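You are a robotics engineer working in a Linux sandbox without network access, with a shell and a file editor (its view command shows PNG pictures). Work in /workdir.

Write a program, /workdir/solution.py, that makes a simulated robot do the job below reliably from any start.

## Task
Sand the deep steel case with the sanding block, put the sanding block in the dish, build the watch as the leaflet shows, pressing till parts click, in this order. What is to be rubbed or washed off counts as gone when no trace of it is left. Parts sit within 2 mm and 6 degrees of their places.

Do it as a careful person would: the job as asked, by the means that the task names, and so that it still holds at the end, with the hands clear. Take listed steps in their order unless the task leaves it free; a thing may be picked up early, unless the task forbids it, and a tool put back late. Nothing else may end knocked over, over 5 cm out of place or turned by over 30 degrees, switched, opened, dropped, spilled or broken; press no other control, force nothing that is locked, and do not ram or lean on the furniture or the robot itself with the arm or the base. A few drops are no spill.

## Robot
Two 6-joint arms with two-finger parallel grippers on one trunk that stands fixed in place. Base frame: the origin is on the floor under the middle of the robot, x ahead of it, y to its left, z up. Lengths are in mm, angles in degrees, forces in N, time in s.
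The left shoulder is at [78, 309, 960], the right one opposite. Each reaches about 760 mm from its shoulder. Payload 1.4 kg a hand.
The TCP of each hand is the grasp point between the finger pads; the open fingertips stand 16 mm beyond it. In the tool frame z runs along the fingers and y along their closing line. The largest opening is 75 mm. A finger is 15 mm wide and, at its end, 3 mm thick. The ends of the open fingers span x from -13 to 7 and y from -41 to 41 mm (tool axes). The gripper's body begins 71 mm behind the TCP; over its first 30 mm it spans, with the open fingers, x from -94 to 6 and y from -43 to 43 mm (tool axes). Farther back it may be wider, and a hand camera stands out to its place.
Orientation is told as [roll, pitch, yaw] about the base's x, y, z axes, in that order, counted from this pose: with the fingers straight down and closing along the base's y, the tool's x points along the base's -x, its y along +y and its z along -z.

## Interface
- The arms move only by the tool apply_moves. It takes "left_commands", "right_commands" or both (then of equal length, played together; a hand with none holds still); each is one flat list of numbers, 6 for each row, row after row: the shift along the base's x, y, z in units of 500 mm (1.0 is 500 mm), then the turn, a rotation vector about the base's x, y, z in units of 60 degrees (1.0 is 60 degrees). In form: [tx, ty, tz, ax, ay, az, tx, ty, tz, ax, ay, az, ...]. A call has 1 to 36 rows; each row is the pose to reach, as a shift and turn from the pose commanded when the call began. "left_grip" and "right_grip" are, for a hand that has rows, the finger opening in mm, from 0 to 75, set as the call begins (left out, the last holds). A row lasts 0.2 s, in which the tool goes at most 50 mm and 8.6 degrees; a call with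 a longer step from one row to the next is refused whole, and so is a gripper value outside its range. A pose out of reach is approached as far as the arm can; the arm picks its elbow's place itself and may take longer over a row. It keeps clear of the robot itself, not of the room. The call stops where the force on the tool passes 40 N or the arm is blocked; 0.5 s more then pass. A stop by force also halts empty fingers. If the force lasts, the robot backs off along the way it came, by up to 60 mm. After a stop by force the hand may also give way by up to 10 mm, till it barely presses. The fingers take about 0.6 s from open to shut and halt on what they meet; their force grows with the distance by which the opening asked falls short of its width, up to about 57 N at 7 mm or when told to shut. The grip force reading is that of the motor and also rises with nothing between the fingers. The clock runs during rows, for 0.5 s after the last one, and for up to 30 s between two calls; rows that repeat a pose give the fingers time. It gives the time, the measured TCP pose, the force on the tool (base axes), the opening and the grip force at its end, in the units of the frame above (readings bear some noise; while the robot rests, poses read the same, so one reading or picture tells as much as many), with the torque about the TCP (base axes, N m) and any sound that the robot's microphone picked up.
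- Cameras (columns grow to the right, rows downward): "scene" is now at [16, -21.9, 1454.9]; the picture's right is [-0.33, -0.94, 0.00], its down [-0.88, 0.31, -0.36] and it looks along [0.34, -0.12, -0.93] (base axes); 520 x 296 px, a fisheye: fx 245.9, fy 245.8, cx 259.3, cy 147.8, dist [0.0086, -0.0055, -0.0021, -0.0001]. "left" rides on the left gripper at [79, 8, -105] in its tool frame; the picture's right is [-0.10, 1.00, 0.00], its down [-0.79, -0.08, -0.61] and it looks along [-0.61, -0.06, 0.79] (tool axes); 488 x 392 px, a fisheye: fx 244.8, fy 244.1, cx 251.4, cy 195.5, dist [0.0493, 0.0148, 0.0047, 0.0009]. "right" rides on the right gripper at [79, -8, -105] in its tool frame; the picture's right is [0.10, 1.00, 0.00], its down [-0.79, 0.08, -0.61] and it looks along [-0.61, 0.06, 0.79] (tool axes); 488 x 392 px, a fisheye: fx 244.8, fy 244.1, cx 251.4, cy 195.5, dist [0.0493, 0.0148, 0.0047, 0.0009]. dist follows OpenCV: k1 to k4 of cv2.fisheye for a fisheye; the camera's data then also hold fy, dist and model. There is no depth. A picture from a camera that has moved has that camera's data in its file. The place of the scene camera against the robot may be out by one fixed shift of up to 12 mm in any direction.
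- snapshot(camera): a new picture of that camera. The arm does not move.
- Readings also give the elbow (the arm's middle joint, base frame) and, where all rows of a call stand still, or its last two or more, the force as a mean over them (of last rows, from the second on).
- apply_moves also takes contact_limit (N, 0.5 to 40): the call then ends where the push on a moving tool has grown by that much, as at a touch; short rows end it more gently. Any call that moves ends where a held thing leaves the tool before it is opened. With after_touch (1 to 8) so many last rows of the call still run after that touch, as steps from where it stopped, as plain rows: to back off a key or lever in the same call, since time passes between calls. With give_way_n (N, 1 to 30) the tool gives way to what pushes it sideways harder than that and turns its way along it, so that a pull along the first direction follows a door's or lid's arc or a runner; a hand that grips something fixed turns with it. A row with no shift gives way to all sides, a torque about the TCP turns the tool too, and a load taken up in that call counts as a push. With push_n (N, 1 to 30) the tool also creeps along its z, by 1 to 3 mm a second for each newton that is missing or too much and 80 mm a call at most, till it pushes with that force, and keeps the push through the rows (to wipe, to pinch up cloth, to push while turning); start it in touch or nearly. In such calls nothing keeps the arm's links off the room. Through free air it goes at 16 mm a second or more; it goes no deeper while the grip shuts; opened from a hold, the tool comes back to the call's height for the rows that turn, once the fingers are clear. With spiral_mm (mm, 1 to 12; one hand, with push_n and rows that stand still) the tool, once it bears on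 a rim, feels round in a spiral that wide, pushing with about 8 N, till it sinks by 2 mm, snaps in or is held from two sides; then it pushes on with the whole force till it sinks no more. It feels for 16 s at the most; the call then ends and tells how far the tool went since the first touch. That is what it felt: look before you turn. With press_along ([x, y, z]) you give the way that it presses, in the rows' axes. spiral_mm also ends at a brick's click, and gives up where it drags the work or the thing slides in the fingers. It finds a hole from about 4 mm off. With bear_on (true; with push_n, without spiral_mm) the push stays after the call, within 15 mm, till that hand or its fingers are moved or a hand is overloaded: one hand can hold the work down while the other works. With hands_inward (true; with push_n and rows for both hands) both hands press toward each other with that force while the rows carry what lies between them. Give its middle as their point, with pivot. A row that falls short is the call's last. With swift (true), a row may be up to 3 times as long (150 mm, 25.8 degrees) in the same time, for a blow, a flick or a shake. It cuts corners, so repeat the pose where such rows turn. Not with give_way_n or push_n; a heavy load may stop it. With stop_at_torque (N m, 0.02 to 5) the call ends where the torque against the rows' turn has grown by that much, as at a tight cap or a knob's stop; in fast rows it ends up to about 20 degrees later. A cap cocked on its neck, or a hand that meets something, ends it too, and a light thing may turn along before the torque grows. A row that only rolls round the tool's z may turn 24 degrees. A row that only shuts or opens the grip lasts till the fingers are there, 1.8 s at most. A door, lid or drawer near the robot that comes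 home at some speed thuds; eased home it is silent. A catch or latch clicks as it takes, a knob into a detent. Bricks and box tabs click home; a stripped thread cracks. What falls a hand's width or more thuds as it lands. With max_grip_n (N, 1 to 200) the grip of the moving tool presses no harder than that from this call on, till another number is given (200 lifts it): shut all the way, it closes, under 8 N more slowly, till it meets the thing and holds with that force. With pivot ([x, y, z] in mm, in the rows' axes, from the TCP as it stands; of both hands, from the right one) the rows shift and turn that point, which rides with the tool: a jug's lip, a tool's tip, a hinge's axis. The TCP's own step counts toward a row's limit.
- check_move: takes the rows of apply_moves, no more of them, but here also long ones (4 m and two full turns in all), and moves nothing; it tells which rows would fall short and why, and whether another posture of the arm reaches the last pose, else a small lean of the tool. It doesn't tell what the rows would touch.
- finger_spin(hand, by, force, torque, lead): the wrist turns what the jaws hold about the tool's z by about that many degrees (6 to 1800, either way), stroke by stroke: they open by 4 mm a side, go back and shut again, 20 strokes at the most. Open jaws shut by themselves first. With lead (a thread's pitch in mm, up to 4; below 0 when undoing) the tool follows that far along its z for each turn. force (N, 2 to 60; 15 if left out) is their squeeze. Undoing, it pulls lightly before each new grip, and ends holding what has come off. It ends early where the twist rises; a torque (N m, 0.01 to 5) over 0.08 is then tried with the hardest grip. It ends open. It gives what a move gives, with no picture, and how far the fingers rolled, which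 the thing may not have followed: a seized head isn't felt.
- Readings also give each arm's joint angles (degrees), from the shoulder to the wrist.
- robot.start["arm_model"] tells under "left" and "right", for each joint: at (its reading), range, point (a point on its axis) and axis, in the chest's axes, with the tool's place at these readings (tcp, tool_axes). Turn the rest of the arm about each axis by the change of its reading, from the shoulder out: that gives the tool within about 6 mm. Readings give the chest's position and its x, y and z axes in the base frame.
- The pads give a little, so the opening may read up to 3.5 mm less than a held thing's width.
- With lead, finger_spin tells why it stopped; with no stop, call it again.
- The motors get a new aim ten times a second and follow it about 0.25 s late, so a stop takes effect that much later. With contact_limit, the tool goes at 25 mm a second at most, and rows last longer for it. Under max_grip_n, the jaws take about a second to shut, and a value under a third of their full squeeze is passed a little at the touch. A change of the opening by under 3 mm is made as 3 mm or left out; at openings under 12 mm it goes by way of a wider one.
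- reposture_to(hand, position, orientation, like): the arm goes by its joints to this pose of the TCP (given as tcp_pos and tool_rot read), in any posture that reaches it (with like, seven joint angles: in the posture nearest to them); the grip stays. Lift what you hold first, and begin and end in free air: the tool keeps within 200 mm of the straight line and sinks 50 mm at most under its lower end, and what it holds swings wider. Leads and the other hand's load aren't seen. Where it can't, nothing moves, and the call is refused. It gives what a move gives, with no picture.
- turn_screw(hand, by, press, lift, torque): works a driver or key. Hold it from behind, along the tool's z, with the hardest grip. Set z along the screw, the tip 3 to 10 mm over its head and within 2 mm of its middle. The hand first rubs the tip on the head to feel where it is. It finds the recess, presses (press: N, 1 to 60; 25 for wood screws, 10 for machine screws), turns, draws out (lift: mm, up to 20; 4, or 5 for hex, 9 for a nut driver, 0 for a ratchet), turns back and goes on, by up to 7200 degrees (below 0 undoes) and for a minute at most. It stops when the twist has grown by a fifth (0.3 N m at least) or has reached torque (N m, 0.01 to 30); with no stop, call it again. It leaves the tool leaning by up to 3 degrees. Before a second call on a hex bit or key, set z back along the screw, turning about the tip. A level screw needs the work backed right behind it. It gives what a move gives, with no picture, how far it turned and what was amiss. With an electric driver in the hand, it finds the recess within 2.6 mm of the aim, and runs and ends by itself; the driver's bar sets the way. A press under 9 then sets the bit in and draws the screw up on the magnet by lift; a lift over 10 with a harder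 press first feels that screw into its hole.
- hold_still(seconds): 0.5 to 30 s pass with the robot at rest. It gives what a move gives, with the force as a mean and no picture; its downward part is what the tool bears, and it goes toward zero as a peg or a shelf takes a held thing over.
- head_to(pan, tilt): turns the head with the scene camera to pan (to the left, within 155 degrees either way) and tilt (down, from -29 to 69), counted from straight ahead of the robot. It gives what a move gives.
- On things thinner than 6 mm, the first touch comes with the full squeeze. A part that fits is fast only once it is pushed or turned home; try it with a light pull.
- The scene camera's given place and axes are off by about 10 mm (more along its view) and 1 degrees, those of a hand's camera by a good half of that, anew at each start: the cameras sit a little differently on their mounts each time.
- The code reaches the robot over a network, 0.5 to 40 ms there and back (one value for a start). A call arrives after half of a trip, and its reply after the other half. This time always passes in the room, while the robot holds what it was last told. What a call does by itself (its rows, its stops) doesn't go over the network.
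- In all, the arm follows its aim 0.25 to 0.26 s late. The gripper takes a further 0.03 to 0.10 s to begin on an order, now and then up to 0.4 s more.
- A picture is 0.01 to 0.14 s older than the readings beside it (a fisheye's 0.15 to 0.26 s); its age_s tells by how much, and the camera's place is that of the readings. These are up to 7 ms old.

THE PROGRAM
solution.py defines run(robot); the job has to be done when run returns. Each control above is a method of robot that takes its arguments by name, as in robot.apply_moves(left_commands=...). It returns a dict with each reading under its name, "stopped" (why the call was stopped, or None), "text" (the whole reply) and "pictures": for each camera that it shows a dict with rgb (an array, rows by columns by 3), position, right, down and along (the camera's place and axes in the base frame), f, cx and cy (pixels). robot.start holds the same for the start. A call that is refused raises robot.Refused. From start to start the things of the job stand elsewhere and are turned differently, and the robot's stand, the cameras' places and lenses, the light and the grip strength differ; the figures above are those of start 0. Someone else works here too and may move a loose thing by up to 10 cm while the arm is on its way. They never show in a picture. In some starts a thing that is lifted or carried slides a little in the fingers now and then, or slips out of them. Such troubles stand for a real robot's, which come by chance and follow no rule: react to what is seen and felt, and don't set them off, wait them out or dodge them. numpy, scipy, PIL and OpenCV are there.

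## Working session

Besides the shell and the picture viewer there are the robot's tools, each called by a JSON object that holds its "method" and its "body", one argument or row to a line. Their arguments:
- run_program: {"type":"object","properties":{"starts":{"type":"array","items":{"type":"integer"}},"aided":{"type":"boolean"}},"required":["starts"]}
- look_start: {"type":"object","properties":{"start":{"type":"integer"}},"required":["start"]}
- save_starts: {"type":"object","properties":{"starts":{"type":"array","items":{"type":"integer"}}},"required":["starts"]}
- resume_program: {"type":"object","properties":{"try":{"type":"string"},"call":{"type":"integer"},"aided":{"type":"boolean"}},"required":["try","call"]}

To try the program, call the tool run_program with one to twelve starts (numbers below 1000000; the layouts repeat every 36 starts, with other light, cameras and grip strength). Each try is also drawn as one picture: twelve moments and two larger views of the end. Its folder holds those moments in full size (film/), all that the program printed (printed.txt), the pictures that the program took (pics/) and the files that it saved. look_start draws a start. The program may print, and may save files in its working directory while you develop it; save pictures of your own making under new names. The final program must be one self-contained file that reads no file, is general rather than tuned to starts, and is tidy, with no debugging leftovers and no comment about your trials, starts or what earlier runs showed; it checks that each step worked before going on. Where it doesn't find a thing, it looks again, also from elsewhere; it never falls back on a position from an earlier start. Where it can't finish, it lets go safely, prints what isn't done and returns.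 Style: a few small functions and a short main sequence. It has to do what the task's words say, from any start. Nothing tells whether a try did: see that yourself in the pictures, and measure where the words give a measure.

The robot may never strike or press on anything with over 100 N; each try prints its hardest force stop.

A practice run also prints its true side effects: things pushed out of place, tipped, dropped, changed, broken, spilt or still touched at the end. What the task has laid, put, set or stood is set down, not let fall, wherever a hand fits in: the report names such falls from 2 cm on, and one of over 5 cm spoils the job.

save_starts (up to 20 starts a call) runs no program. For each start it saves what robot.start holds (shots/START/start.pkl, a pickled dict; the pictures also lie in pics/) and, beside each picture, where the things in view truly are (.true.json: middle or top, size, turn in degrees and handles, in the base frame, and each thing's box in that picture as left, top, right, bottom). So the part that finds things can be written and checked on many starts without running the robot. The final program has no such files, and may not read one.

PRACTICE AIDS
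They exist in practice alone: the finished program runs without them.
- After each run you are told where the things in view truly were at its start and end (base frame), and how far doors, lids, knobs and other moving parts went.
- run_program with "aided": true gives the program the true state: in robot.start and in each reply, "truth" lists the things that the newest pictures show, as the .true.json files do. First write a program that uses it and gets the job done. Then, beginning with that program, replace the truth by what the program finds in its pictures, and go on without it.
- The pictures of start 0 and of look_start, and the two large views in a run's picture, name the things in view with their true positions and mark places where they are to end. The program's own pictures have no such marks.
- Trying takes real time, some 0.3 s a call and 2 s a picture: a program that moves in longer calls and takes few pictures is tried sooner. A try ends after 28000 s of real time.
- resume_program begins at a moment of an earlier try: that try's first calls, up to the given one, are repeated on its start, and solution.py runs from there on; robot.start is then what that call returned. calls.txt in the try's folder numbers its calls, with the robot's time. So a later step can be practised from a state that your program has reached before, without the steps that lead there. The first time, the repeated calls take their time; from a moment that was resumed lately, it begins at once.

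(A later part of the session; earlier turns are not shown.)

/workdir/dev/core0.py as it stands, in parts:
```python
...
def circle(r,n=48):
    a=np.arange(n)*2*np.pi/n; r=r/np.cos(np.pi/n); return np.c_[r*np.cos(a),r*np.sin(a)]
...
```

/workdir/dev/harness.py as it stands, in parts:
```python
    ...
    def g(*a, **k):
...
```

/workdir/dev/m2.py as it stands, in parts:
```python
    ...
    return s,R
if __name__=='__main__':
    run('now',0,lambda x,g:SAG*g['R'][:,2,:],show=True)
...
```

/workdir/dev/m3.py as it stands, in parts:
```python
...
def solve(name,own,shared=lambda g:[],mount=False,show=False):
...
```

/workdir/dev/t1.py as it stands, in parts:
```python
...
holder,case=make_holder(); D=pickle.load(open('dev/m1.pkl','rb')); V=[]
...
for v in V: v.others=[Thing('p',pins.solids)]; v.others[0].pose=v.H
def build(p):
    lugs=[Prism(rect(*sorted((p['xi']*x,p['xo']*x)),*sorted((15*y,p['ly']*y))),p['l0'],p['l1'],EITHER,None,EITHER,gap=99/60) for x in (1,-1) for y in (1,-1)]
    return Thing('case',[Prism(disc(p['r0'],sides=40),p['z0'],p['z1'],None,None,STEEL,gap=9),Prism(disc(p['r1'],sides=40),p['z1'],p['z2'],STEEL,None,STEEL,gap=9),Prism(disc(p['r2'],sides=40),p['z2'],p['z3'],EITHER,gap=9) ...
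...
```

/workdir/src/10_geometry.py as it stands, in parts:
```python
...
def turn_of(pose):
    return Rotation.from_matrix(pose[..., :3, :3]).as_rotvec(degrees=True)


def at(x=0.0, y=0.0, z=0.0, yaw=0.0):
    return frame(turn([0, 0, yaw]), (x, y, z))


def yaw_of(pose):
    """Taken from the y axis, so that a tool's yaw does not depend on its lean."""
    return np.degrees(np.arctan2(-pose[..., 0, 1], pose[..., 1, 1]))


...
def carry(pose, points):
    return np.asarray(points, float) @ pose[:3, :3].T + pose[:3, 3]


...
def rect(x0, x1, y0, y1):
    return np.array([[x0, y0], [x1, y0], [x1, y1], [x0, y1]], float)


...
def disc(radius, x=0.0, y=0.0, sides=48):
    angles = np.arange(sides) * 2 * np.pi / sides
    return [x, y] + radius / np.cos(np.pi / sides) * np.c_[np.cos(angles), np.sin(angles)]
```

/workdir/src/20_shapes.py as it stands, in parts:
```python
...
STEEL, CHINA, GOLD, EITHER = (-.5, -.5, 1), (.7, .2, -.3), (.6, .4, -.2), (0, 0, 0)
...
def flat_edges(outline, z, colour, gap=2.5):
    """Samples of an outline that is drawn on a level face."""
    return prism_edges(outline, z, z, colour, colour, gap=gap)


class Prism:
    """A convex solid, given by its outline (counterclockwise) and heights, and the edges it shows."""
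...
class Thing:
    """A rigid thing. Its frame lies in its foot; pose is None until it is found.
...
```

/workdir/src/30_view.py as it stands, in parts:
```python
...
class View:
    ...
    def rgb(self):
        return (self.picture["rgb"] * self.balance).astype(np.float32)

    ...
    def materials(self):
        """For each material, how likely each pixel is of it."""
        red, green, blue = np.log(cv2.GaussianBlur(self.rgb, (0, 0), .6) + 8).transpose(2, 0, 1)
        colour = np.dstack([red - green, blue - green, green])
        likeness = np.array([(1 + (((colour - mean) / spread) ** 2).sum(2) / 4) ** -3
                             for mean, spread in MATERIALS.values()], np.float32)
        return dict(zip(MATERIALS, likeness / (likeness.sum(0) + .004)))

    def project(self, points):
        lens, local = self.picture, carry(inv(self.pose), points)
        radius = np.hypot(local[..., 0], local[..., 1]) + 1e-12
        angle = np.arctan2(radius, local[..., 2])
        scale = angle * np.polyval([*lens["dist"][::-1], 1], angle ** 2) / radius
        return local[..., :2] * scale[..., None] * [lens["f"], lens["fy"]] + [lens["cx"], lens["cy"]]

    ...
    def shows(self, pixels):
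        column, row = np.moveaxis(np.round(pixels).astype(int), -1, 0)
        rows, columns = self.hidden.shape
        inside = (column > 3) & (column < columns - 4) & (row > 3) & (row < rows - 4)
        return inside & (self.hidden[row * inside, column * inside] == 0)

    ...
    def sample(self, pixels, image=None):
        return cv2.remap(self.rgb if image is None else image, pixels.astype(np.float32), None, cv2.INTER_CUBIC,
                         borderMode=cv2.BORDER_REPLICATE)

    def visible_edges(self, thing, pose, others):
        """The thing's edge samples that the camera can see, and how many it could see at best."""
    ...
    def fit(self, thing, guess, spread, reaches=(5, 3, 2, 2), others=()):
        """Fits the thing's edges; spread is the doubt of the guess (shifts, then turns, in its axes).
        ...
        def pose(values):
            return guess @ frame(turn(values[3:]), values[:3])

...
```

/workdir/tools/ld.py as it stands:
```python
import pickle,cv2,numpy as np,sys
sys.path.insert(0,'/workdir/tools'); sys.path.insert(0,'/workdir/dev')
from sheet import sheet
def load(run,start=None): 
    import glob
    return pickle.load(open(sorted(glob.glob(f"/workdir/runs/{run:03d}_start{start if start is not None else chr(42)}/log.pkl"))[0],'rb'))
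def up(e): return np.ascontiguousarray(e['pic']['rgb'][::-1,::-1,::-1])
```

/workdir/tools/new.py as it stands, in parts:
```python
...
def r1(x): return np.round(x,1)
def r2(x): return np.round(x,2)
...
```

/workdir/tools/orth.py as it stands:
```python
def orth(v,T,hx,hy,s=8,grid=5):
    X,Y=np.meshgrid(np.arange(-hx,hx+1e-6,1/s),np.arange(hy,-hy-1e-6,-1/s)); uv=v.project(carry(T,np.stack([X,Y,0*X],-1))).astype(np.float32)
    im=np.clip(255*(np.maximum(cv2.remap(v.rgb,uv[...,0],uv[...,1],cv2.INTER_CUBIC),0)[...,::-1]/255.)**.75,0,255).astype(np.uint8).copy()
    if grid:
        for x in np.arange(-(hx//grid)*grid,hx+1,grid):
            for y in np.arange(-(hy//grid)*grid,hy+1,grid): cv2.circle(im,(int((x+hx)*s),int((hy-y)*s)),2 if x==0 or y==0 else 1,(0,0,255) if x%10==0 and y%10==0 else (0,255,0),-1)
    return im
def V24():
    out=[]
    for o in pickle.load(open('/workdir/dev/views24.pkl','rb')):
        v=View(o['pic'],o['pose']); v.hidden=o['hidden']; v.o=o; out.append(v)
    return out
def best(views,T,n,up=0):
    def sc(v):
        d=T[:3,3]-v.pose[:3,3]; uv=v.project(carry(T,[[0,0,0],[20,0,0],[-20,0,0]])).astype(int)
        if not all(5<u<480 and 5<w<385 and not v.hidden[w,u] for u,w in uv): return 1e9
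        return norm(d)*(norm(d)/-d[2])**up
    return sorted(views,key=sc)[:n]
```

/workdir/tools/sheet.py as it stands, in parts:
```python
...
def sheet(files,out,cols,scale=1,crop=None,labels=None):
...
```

```bash
cd /workdir; cat > /tmp/a.py <<'E'
src=open('/workdir/dev/t1.py').read(); exec(src[:src.index('def build')])
def make(lug=EITHER,xi=10.8,xo=13.8,wall=STEEL,gap=1.3,top=EITHER,z0=1.2,z1=5.3):
    lugs=[Prism(rect(*sorted((xi*x,xo*x)),*sorted((15*y,29.6*y))),z0,z1,lug,None,lug,gap=gap) for x in (1,-1) for y in (1,-1)]
    return Thing('case',[Prism(disc(21.4),2.4,9.3,wall,None,wall),Prism(disc(20.4),9.3,10.3,top),Prism(rect(21,26,-2.5,2.5),2,7),*lugs])
rng=np.random.default_rng(0); S=rng.normal(0,1,(len(V),3))
def stats(name,f):
    R=[]
    for v,s in zip(V,S):
        p,q=f(v,v.T@at(s[0]*.7,s[1]*.7,0,s[2]*3)); d=inv(v.T)@p; u=(inv(v.T)@v.pose)[:2,3]; u/=norm(u)
        R.append([*d[:2,3],d[:2,3]@u,d[0,3]*u[1]-d[1,3]*u[0],yaw_of(d),q])
    R=np.array(R); print(f'{name:12s}',r2(np.mean(R,0)),r2(np.std(R,0)),'mad',r2(1.48*np.median(abs(R-np.median(R,0)),0)))
for name,t in (('blue',make((0,0,1))),('blue.2',make((-.2,-.2,1))),('blue thin',make((-.1,-.1,1),11.1,13.5)),('allblue',make((-.1,-.1,1),wall=(-.1,-.1,1)))):
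    stats(name,lambda v,g:v.fit(t,g,(1.5,1.5,.1,.05,.05,4),(4,3,2,2),v.others))
    stats(name+' 3st',lambda v,g:max((v.fit(t,g@at(yaw=a),(1.5,1.5,.1,.05,.05,4),(3,2,2,2),v.others) for a in (-4,0,4)),key=lambda f:f[1]))
def ridge(z,side,y0=22):
  def f(v,g):
    pts=np.array([[x*12.3,y*r,z] for x in (1,-1) for y in (1,-1) for r in np.arange(y0,29,1.)]); sc=[]; A=np.arange(-12,12.1,.25)
    blue=np.log(cv2.GaussianBlur(v.rgb[...,2],(0,0),.7)+20)
    for a in A:
        P=v.T@at(yaw=a); px=np.array([v.project(carry(P,pts+[dx,0,0])) for dx in (-side,0,side)]); b=v.sample(px,blue); ok=v.shows(px).all(0)
        sc.append(((np.minimum(b[1]-b[0],b[1]-b[2])).clip(-.05,.3)*ok).sum())
    return v.T@at(yaw=A[np.argmax(gaussian_filter1d(sc,3))]),0
  return f
for z,s in ((5.3,3),(4.5,3.5),(3.3,4)): stats(f'ridge{z} {s}',ridge(z,s))
E
python3 /tmp/a.py
```

```text
blue         [ 0.19  0.02 -0.08  0.09 -0.3   0.4 ] [0.52 0.67 0.6  0.62 2.63 0.09] mad [0.38 0.62 0.44 0.52 1.28 0.08]
blue 3st     [ 0.18  0.   -0.1   0.06 -0.82  0.43] [0.52 0.68 0.61 0.61 4.22 0.08] mad [0.46 0.57 0.54 0.55 3.09 0.07]
blue.2       [ 0.2  -0.   -0.09  0.05 -0.44  0.42] [0.48 0.65 0.54 0.62 2.3  0.08] mad [0.38 0.61 0.42 0.59 1.01 0.08]
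blue.2 3st   [ 0.2  -0.01 -0.1   0.07 -0.63  0.44] [0.55 0.62 0.58 0.62 3.52 0.08] mad [0.36 0.52 0.43 0.51 2.1  0.08]
blue thin    [ 0.28  0.   -0.16  0.11 -0.49  0.41] [0.56 0.69 0.65 0.64 2.65 0.09] mad [0.45 0.72 0.58 0.57 1.97 0.1 ]
blue thin 3st [ 0.23 -0.01 -0.16  0.1  -0.6   0.43] [0.57 0.66 0.61 0.63 4.45 0.09] mad [0.46 0.64 0.54 0.51 3.14 0.08]
allblue      [ 0.24 -0.12 -0.24  0.02 -0.29  0.36] [0.78 0.74 0.78 0.75 2.5  0.09] mad [0.74 0.73 0.68 0.75 1.77 0.08]
allblue 3st  [ 0.18 -0.11 -0.17  0.02 -0.48  0.39] [0.87 0.74 0.82 0.8  4.15 0.09] mad [0.9  0.72 0.67 0.83 3.54 0.07]
ridge5.3 3   [ 0.   0.   0.   0.  -0.5  0. ] [0.  0.  0.  0.  4.5 0. ] mad [0.   0.   0.   0.   1.85 0.  ]
ridge4.5 3.5 [ 0.    0.    0.    0.   -1.19  0.  ] [0.   0.   0.   0.   5.42 0.  ] mad [0.   0.   0.   0.   3.33 0.  ]
ridge3.3 4   [ 0.    0.    0.    0.   -2.98  0.  ] [0.   0.   0.   0.   7.02 0.  ] mad [0.   0.   0.   0.   6.29 0.  ]
```

```bash
cd /workdir; cat > dev/t2.py <<'E'
src=open('/workdir/dev/t1.py').read(); exec(src[:src.index('def build')])
import time
rng=np.random.default_rng(0); S=rng.normal(0,1,(len(V),3))
def stats(name,f):
    R=[]; t=time.time()
    for v,s in zip(V,S):
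        p,q=f(v,v.T@at(s[0]*.7,s[1]*.7,0,s[2]*3)); d=inv(v.T)@p; u=(inv(v.T)@v.pose)[:2,3]; u/=norm(u)
        R.append([*d[:2,3],d[:2,3]@u,d[0,3]*u[1]-d[1,3]*u[0],yaw_of(d),q])
    R=np.array(R); print(f'{name:12s}',r2(np.mean(R,0)),r2(np.std(R,0)),'mad',r2(1.48*np.median(abs(R-np.median(R,0)),0)),r2((time.time()-t)/len(V))); return R
def make(xi=11,xo=13.4,ly=29.8,z0=1,z1=5.5,r=21.7,zb=2,zt=9.3):
    lugs=[Prism(rect(*sorted((xi*x,xo*x)),*sorted((15*y,ly*y))),z0,z1) for x in (1,-1) for y in (1,-1)]
    return Thing('case',[Prism(disc(r,sides=24),zb,zt),Prism(disc(20.6,sides=24),9.3,11),Prism(rect(21,26,-2.5,2.5),2,7),*lugs])
def region(t,sig=1.0,kind=0,keep=False,body=1):
  def f(v,g):
    px=v.project(carry(g,t.corners)); lo=np.floor(px.min(0))-6; w,h=(px.max(0)-lo+7).astype(int); K=4
    grid=np.dstack(np.meshgrid(np.arange(w),np.arange(h)))+lo
    def mask(solids,pose):
        m=np.zeros((h*K,w*K),np.uint8)
        for s in solids: cv2.fillConvexPoly(m,cv2.convexHull(np.round(((v.project(carry(pose,s))-lo+.5)*K-.5)*16).astype(np.int32)),1,8,4)
        return m
    soft=lambda m:cv2.GaussianBlur(cv2.resize(m.astype(np.float32),(w,h),interpolation=cv2.INTER_AREA),(0,0),sig)
    bar=[np.array([[x,y,z] for x in (-5.4,5.4) for y in (a,a+25) for z in (6.8,21.6)]) for a in (-70,-45,20,45)]
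    eye=(inv(v.H)@v.pose)[:2,3]; pins=holder.solids[-4:]
    yellow=mask([holder.solids[1].corners,*bar,*(p.corners for p in pins)],v.H); front=mask([p.corners for p in pins if p.corners.mean(0)[:2]@eye>0],v.H)
    rgb=v.sample(grid); ok=v.shows(grid)&(cv2.dilate(front,np.ones((5,5)))[::K,::K]==0)
    y=((rgb[...,:2].mean(2)-rgb[...,2])/(rgb.mean(2)+30)); y=y.clip(0,.5) if kind==0 else v.sample(grid,v.materials['yellow']) if kind==1 else y.clip(0,None) if kind==2 else (y-.15).clip(0,.4)
    y=cv2.GaussianBlur(y,(0,0),.5)
    solids=[s.corners for s in t.solids]
    if not body: ok&=cv2.dilate(mask(solids[:2],g),np.ones((9,9)))[::K,::K]==0
    pred=lambda x:soft(yellow>mask(solids,g@at(x[0],x[1],0,x[2])))
    def miss(x):
        p=pred(x)[ok]; o=y[ok]; a=(p@o)/(p@p); return p-o/a
    x=min((np.array([0,0,a]) for a in np.arange(-10,10.1,2)),key=lambda x:abs(miss(x)).sum())
    for it in range(4):
        r=miss(x); J=np.array([(miss(x+e)-miss(x-e))/2/e.sum() for e in np.diag([.4,.4,1])]); wt=1/(1+(r/.3)**2); D=np.diag([1,1,.01])*.3
        x=x-np.linalg.solve(J*wt@J.T+D,J@(wt*r)+D@x)
    if keep: v.dbg=np.hstack([y/y.max(),pred(x)*ok,.5+(pred(x)-y/np.percentile(y,95))*ok/2])
    return g@at(x[0],x[1],0,x[2]),0
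  return f
if __name__=='__main__':
  for kind in range(4): R=stats(f'kind{kind}',region(make(),kind=kind,keep=kind==0))
  stats('nobody',region(make(),body=0))
  sheet([cv2.resize((np.clip(v.dbg,0,1)*255).astype(np.uint8)[::-1,::-1,None].repeat(3,2),(720,220)) for v in V[3::14]],'v/a.png',2,1)
E
python3 dev/t2.py
```

```text
kind0        [ 1.27 -0.12 -1.51  0.24  0.14  0.  ] [0.81 1.08 0.87 0.59 4.02 0.  ] mad [0.7  0.9  0.93 0.45 1.34 0.  ] 0.02
kind1        [ 1.12  0.08 -1.18  0.3  -0.76  0.  ] [0.75 0.83 0.79 0.63 2.26 0.  ] mad [0.68 0.62 0.69 0.51 1.21 0.  ] 0.06
kind2        [ 0.91 -0.06 -1.07  0.19 -0.72  0.  ] [0.65 0.83 0.72 0.49 1.27 0.  ] mad [0.55 0.57 0.53 0.42 0.98 0.  ] 0.01
kind3        [ 1.01 -0.03 -1.22  0.21 -1.05  0.  ] [0.75 0.99 0.83 0.57 1.86 0.  ] mad [0.64 0.73 0.68 0.45 1.07 0.  ] 0.01
nobody       [ 0.53 -0.13 -0.75  0.11 -0.26  0.  ] [0.65 0.86 0.76 0.55 4.03 0.  ] mad [0.61 0.83 0.76 0.39 1.88 0.  ] 0.01
```

View /workdir/v/a.png

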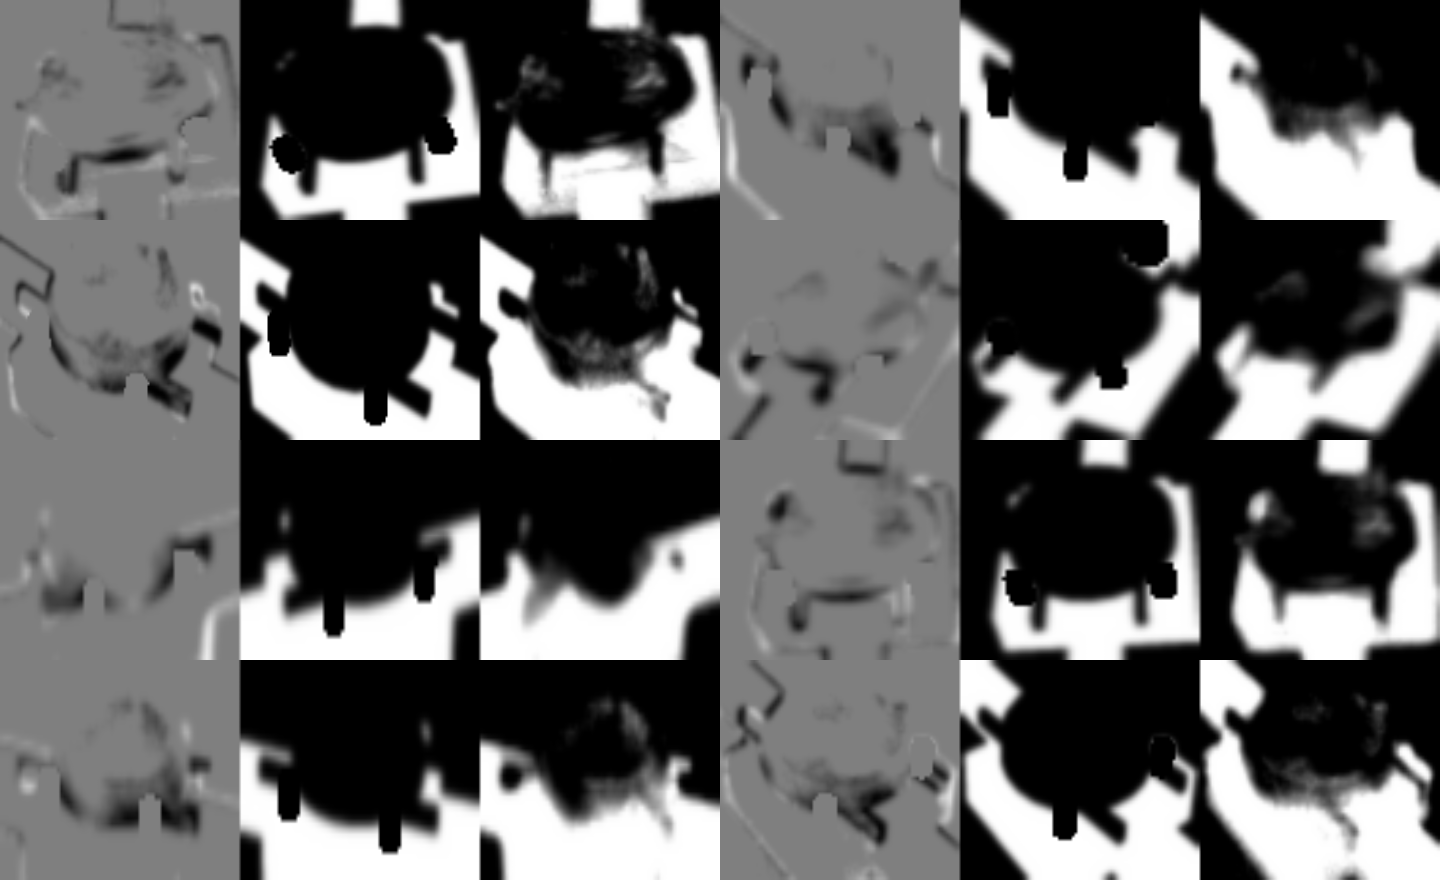

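```bash
cd /workdir; cat > dev/t3.py <<'E'
__name__='x'; exec(open('/workdir/dev/t2.py').read())
def make(lug,xi=10.9,xo=13.6,z=5.4,wall=STEEL,flat=True):
    L=[rect(*sorted((xi*x,xo*x)),*sorted((15*y,29.6*y))) for x in (1,-1) for y in (1,-1)]
    return Thing('case',[Prism(disc(21.4),2.4,9.3,wall,None,wall),Prism(disc(20.4),9.3,10.3,EITHER),Prism(rect(21,26,-2.5,2.5),2,7)]+([] if flat else [Prism(o,1.2,z,lug,None,lug,gap=1.3) for o in L]),[flat_edges(o,z,lug,1.3) for o in L] if flat else [])
az=np.array([abs(np.degrees(np.arctan2(*((inv(v.T)@v.pose)[1::-1,3]*[1,-1])))) for v in V]); dist=np.array([norm((inv(v.T)@v.pose)[:3,3]) for v in V])
el=np.degrees(np.arcsin([(inv(v.T)@v.pose)[2,3] for v in V]/dist))
def by(R):
    for lo,hi in ((0,20),(20,40),(40,65),(65,180)):
        m=(az>=lo)&(az<hi); print('     ',lo,m.sum(),r2(R[m][:,[0,1,4]].mean(0)),r2(R[m][:,[0,1,4]].std(0)))
if 1:
  for name,t in (('flat steel',make((-.3,-.3,1))),('flat blue',make((0,0,1))),('flat mix',make((-.2,-.1,1),z=5.0)),('solid',make((-.3,-.3,1),flat=False))):
    by(stats(name,lambda v,g:v.fit(t,g,(1,1,.1,.05,.05,4),(4,3,2,2),v.others)))
E
python3 dev/t3.py
```

```text
flat steel   [ 0.2  -0.03 -0.12  0.04 -0.07  0.49] [0.54 0.61 0.56 0.61 2.13 0.12] mad [0.33 0.59 0.45 0.57 1.55 0.1 ] 0.01
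      0 28 [ 0.05 -0.14 -0.07] [0.59 0.55 2.45]
      20 41 [0.27 0.02 0.05] [0.48 0.57 2.4 ]
      40 24 [0.2  0.09 0.22] [0.48 0.69 1.35]
      65 18 [ 0.27 -0.11 -0.68] [0.63 0.6  1.61]
flat blue    [ 0.23 -0.03 -0.15  0.04 -0.01  0.5 ] [0.58 0.61 0.58 0.64 2.47 0.13] mad [0.32 0.58 0.53 0.6  1.44 0.13] 0.01
      0 28 [ 0.04 -0.13 -0.22] [0.66 0.55 2.78]
      20 41 [ 0.31 -0.01  0.04] [0.48 0.61 2.65]
      40 24 [0.32 0.07 0.71] [0.51 0.7  2.05]
      65 18 [ 0.21 -0.09 -0.76] [0.69 0.57 1.67]
flat mix     [ 0.25 -0.03 -0.17  0.06 -0.07  0.49] [0.58 0.61 0.6  0.62 2.67 0.12] mad [0.42 0.58 0.57 0.61 1.28 0.11] 0.01
      0 28 [ 0.07 -0.13  0.34] [0.62 0.52 3.18]
      20 41 [ 0.37 -0.02 -0.41] [0.53 0.59 2.87]
      40 24 [0.25 0.1  0.46] [0.52 0.7  1.99]
      65 18 [ 0.25 -0.09 -0.66] [0.64 0.61 1.69]
solid        [ 0.22 -0.03 -0.13  0.04 -0.65  0.43] [0.54 0.59 0.55 0.6  2.01 0.09] mad [0.42 0.49 0.51 0.49 1.34 0.08] 0.01
      0 28 [ 0.04 -0.13 -0.96] [0.58 0.5  1.47]
      20 41 [ 0.3  -0.01 -0.47] [0.42 0.57 2.5 ]
      40 24 [ 0.25  0.09 -0.55] [0.54 0.71 1.82]
      65 18 [ 0.27 -0.09 -0.71] [0.63 0.53 1.64]
```

```bash
cd /workdir; cat > dev/t4.py <<'E'
src=open('/workdir/dev/t3.py').read(); exec(src[:src.index('if 1:')])
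def score(v,t,pose,e,mode):
    pts=carry(pose,e[:,:3]); px=v.project(pts)
    along,out=(v.project(pts+.1*e[:,k:k+3]@pose[:3,:3].T)-px for k in (3,12)); along/=norm(along,axis=1)[:,None]; n=along[:,::-1]*[1,-1]; n*=np.sign((out*n).sum(1))[:,None]
    ch=np.diff(v.sample(np.array([px+.8*n,px-.8*n]),v.soft),axis=0)[0]
    s=(ch*e[:,15:]).sum(1) if mode==0 else norm(ch,axis=1)
    return (np.sign(s)*np.sqrt(abs(s)+4)).sum() if mode==0 else np.sqrt(s+4).sum()
for v in V: v.soft=cv2.GaussianBlur(v.rgb,(0,0),.6)
def ex(t,mode,pw=1):
    def f(v,g):
        e,_=v.visible_edges(t,v.T,v.others); e=e[norm(e[:,:2],axis=1)>23]; A=np.arange(-12,12.1,.5)
        if len(e)<3: return v.T,0
        return v.T@at(yaw=A[np.argmax(gaussian_filter1d([score(v,t,v.T@at(yaw=a),e,mode) for a in A],2))]),0
    return f
if __name__!='y':
  for name,t,m in (('flat steel',make((-.3,-.3,1)),0),('flat blue',make((0,0,1)),0),('flat any',make((0,0,1)),1),('solid steel',make((-.5,-.5,1),flat=False),0),('solid any',make((0,0,1),flat=False),1)):
    R=stats(name,ex(t,m)); by(R)
ims=[]
for v in [v for v,a,d in zip(V,az,dist) if a>60 and d<190][:8]:
    s=34*245/norm(v.pose[:3,3]-v.T[:3,3]); ims.append(orth(v,v.T@at(z=5.4),30,36,5,0))
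    for x in (-12.3,12.3):
        for y in (-29.6,29.6): cv2.circle(ims[-1],(int((x+30)*5),int((36-y)*5)),2,(0,0,255),-1)
sheet(ims,'v/a.png',4,1)
E
python3 dev/t4.py
```

```text
flat steel   [ 0.    0.    0.    0.   -0.41  0.  ] [0.   0.   0.   0.   2.55 0.  ] mad [0.   0.   0.   0.   1.48 0.  ] 0.01
      0 28 [0.   0.   0.16] [0.   0.   2.98]
      20 41 [ 0.    0.   -1.22] [0.   0.   2.77]
      40 24 [ 0.    0.   -0.19] [0.   0.   2.09]
      65 18 [0.   0.   0.22] [0.   0.   0.71]
flat blue    [0.   0.   0.   0.   0.68 0.  ] [0.   0.   0.   0.   4.39 0.  ] mad [0.   0.   0.   0.   1.48 0.  ] 0.01
      0 28 [0.   0.   1.71] [0.   0.   6.23]
      20 41 [ 0.    0.   -0.17] [0.   0.   3.98]
      40 24 [0.   0.   1.17] [0.   0.   3.56]
      65 18 [0.   0.   0.33] [0.   0.   1.28]
flat any     [0.   0.   0.   0.   0.02 0.  ] [0.   0.   0.   0.   2.82 0.  ] mad [0.   0.   0.   0.   0.74 0.  ] 0.01
      0 28 [ 0.    0.   -0.29] [0.   0.   1.29]
      20 41 [ 0.    0.   -0.33] [0.   0.   2.12]
      40 24 [0.   0.   0.42] [0.   0.   2.89]
      65 18 [0.   0.   0.75] [0.   0.   4.89]
solid steel  [ 0.    0.    0.    0.   -1.33  0.  ] [0.   0.   0.   0.   2.83 0.  ] mad [0.   0.   0.   0.   2.22 0.  ] 0.01
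      0 28 [ 0.    0.   -0.02] [0.   0.   3.38]
      20 41 [ 0.    0.   -2.17] [0.  0.  2.8]
      40 24 [ 0.    0.   -1.54] [0.   0.   2.02]
      65 18 [ 0.    0.   -1.19] [0.   0.   1.97]
solid any    [ 0.    0.    0.    0.   -0.42  0.  ] [0.   0.   0.   0.   4.08 0.  ] mad [0.   0.   0.   0.   0.74 0.  ] 0.01
      0 28 [ 0.    0.   -0.64] [0.   0.   2.51]
      20 41 [ 0.    0.   -0.16] [0.  0.  2.4]
      40 24 [ 0.   0.  -0.1] [0.   0.   3.03]
      65 18 [ 0.    0.   -1.11] [0.   0.   8.16]
```

View /workdir/v/a.png

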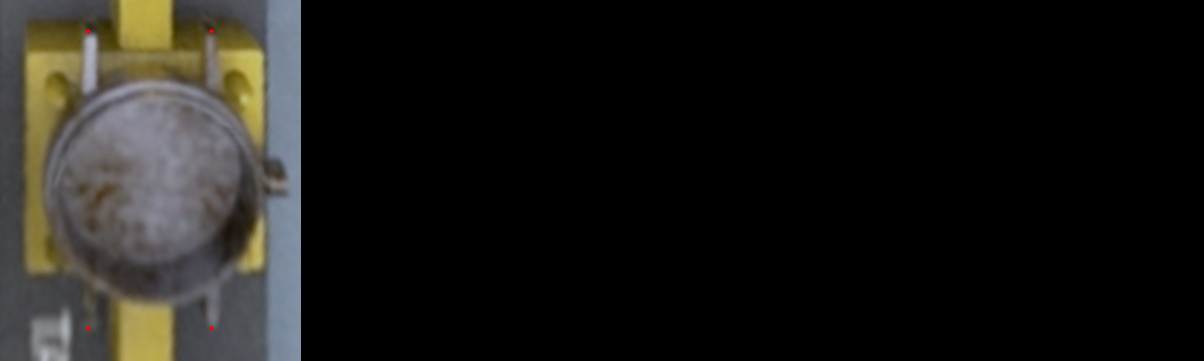

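```bash
cd /workdir
cat > /tmp/a.py <<'E'
exec(open('/workdir/tools/new.py').read())
for st,side in ((53,'left'),(53,'right'),(40,'left'),(38,'left'),(42,'left')):
    L=[e for e in load(16,st) if e['side']==side and e['fits']]; print(st,side,r1(L[16]['angles']))
    for e in L[16:22]: print('   ',r1(e['aim'][:3,3]-e['read'][:3,3]),r2(turn_of(e['aim']@inv(e['read']))),r1(e['aim'][:3,3]-L[17]['aim'][:3,3]))
E
python3 /tmp/a.py
```

```text
53 left [29.7 65.8 44.8 41.  91.2  5.9]
    [-1.8 -0.5 -4.6] [0.44 0.2  0.26] [ 2.6  2.9 10.7]
    [-1.1 -0.6 -1.4] [0.13 0.   0.05] [0. 0. 0.]
    [-1.6  0.8 -4.7] [0.19 0.1  0.04] [ 2.2  2.  11.9]
    [-0.4 -1.4 -1.1] [0.11 0.04 0.01] [0.3 1.  0.2]
    [-1.6  0.2 -2.9] [ 0.02 -0.1   0.01] [ 2.2  1.9 11.9]
    [-0.7 -0.6 -2.8] [ 0.1  -0.09  0.05] [0.8 0.8 2.1]
53 right [29.9 69.1 37.7 45.5 92.9  3.3]
    [-1.1  0.9 -4.9] [ 0.09  0.14 -0.07] [ 2.9 -4.5 12. ]
    [-0.4  1.9 -1.9] [ 0.22 -0.07 -0.02] [0. 0. 0.]
    [-1.2  0.9 -4.7] [ 0.06 -0.22  0.13] [ 1.1 -3.2 12.1]
    [-0.6  1.3 -4.8] [-0.14  0.09  0.06] [0.3 0.7 0.6]
    [-0.5  1.1 -3.6] [ 0.16 -0.28 -0.12] [ 1.3 -2.9 11.7]
    [-0.2  1.6 -2.5] [ 0.06 -0.22  0.24] [1.2 1.3 2.1]
40 left [41.6 68.3 38.9 40.7 94.8 12.8]
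    [-2.7 -0.3 -4.9] [0.33 0.4  0.27] [ 4.5  3.7 11.1]
    [-1.2 -0.7 -1.7] [ 0.04  0.11 -0.09] [0. 0. 0.]
    [-0.9 -0.8 -2.6] [-0.12 -0.06  0.22] [ 3.6  2.1 12.7]
    [-1.  -1.  -2.3] [ 0.34  0.1  -0.06] [ 2.4 -0.3  3.1]
    [-2.4 -0.4 -3.4] [0.28 0.4  0.08] [ 4.1  2.6 11.1]
    [-1.3  0.1 -3.8] [ 0.47  0.32 -0.05] [ 1.1 -0.   1.8]
38 left [33.5 65.9 40.3 53.6 90.8  3.5]
    [-0.6 -0.5 -2.9] [ 0.1   0.02 -0.12] [2.  5.2 9.6]
    [-0.   0.5 -4.4] [ 0.34  0.23 -0.08] [0. 0. 0.]
    [-0.1 -0.1 -1.9] [0.22 0.2  0.25] [1.  2.9 9. ]
    [-0.7 -0.3 -1.5] [0.17 0.01 0.08] [ 0.2  0.5 -0. ]
    [-0.3 -0.8 -1.9] [ 0.14 -0.05  0.1 ] [1.2 2.9 7.9]
    [-0.2 -0.7 -2.1] [ 0.42 -0.37  0.05] [ 0.6 -0.7 -0.1]
42 left [28.6 40.7 88.4 41.7 89.9  2.8]
    [-1.3  0.3 -3.4] [0.54 0.3  0.14] [2.5 2.5 8.6]
    [-1.8  0.2 -2.7] [0.28 0.37 0.18] [0. 0. 0.]
    [-2.1  0.3 -3.1] [0.22 0.32 0.06] [2.  0.8 8.8]
    [-1.4  0.1 -2.9] [0.23 0.38 0.14] [-0.9 -0.4  0.5]
    [-0.9 -0.5 -1.9] [ 0.21  0.19 -0.09] [2.2 0.8 8.8]
    [-1.1 -0.2 -2.9] [ 0.3   0.41 -0.07] [ 0.9 -0.6  1.6]
```

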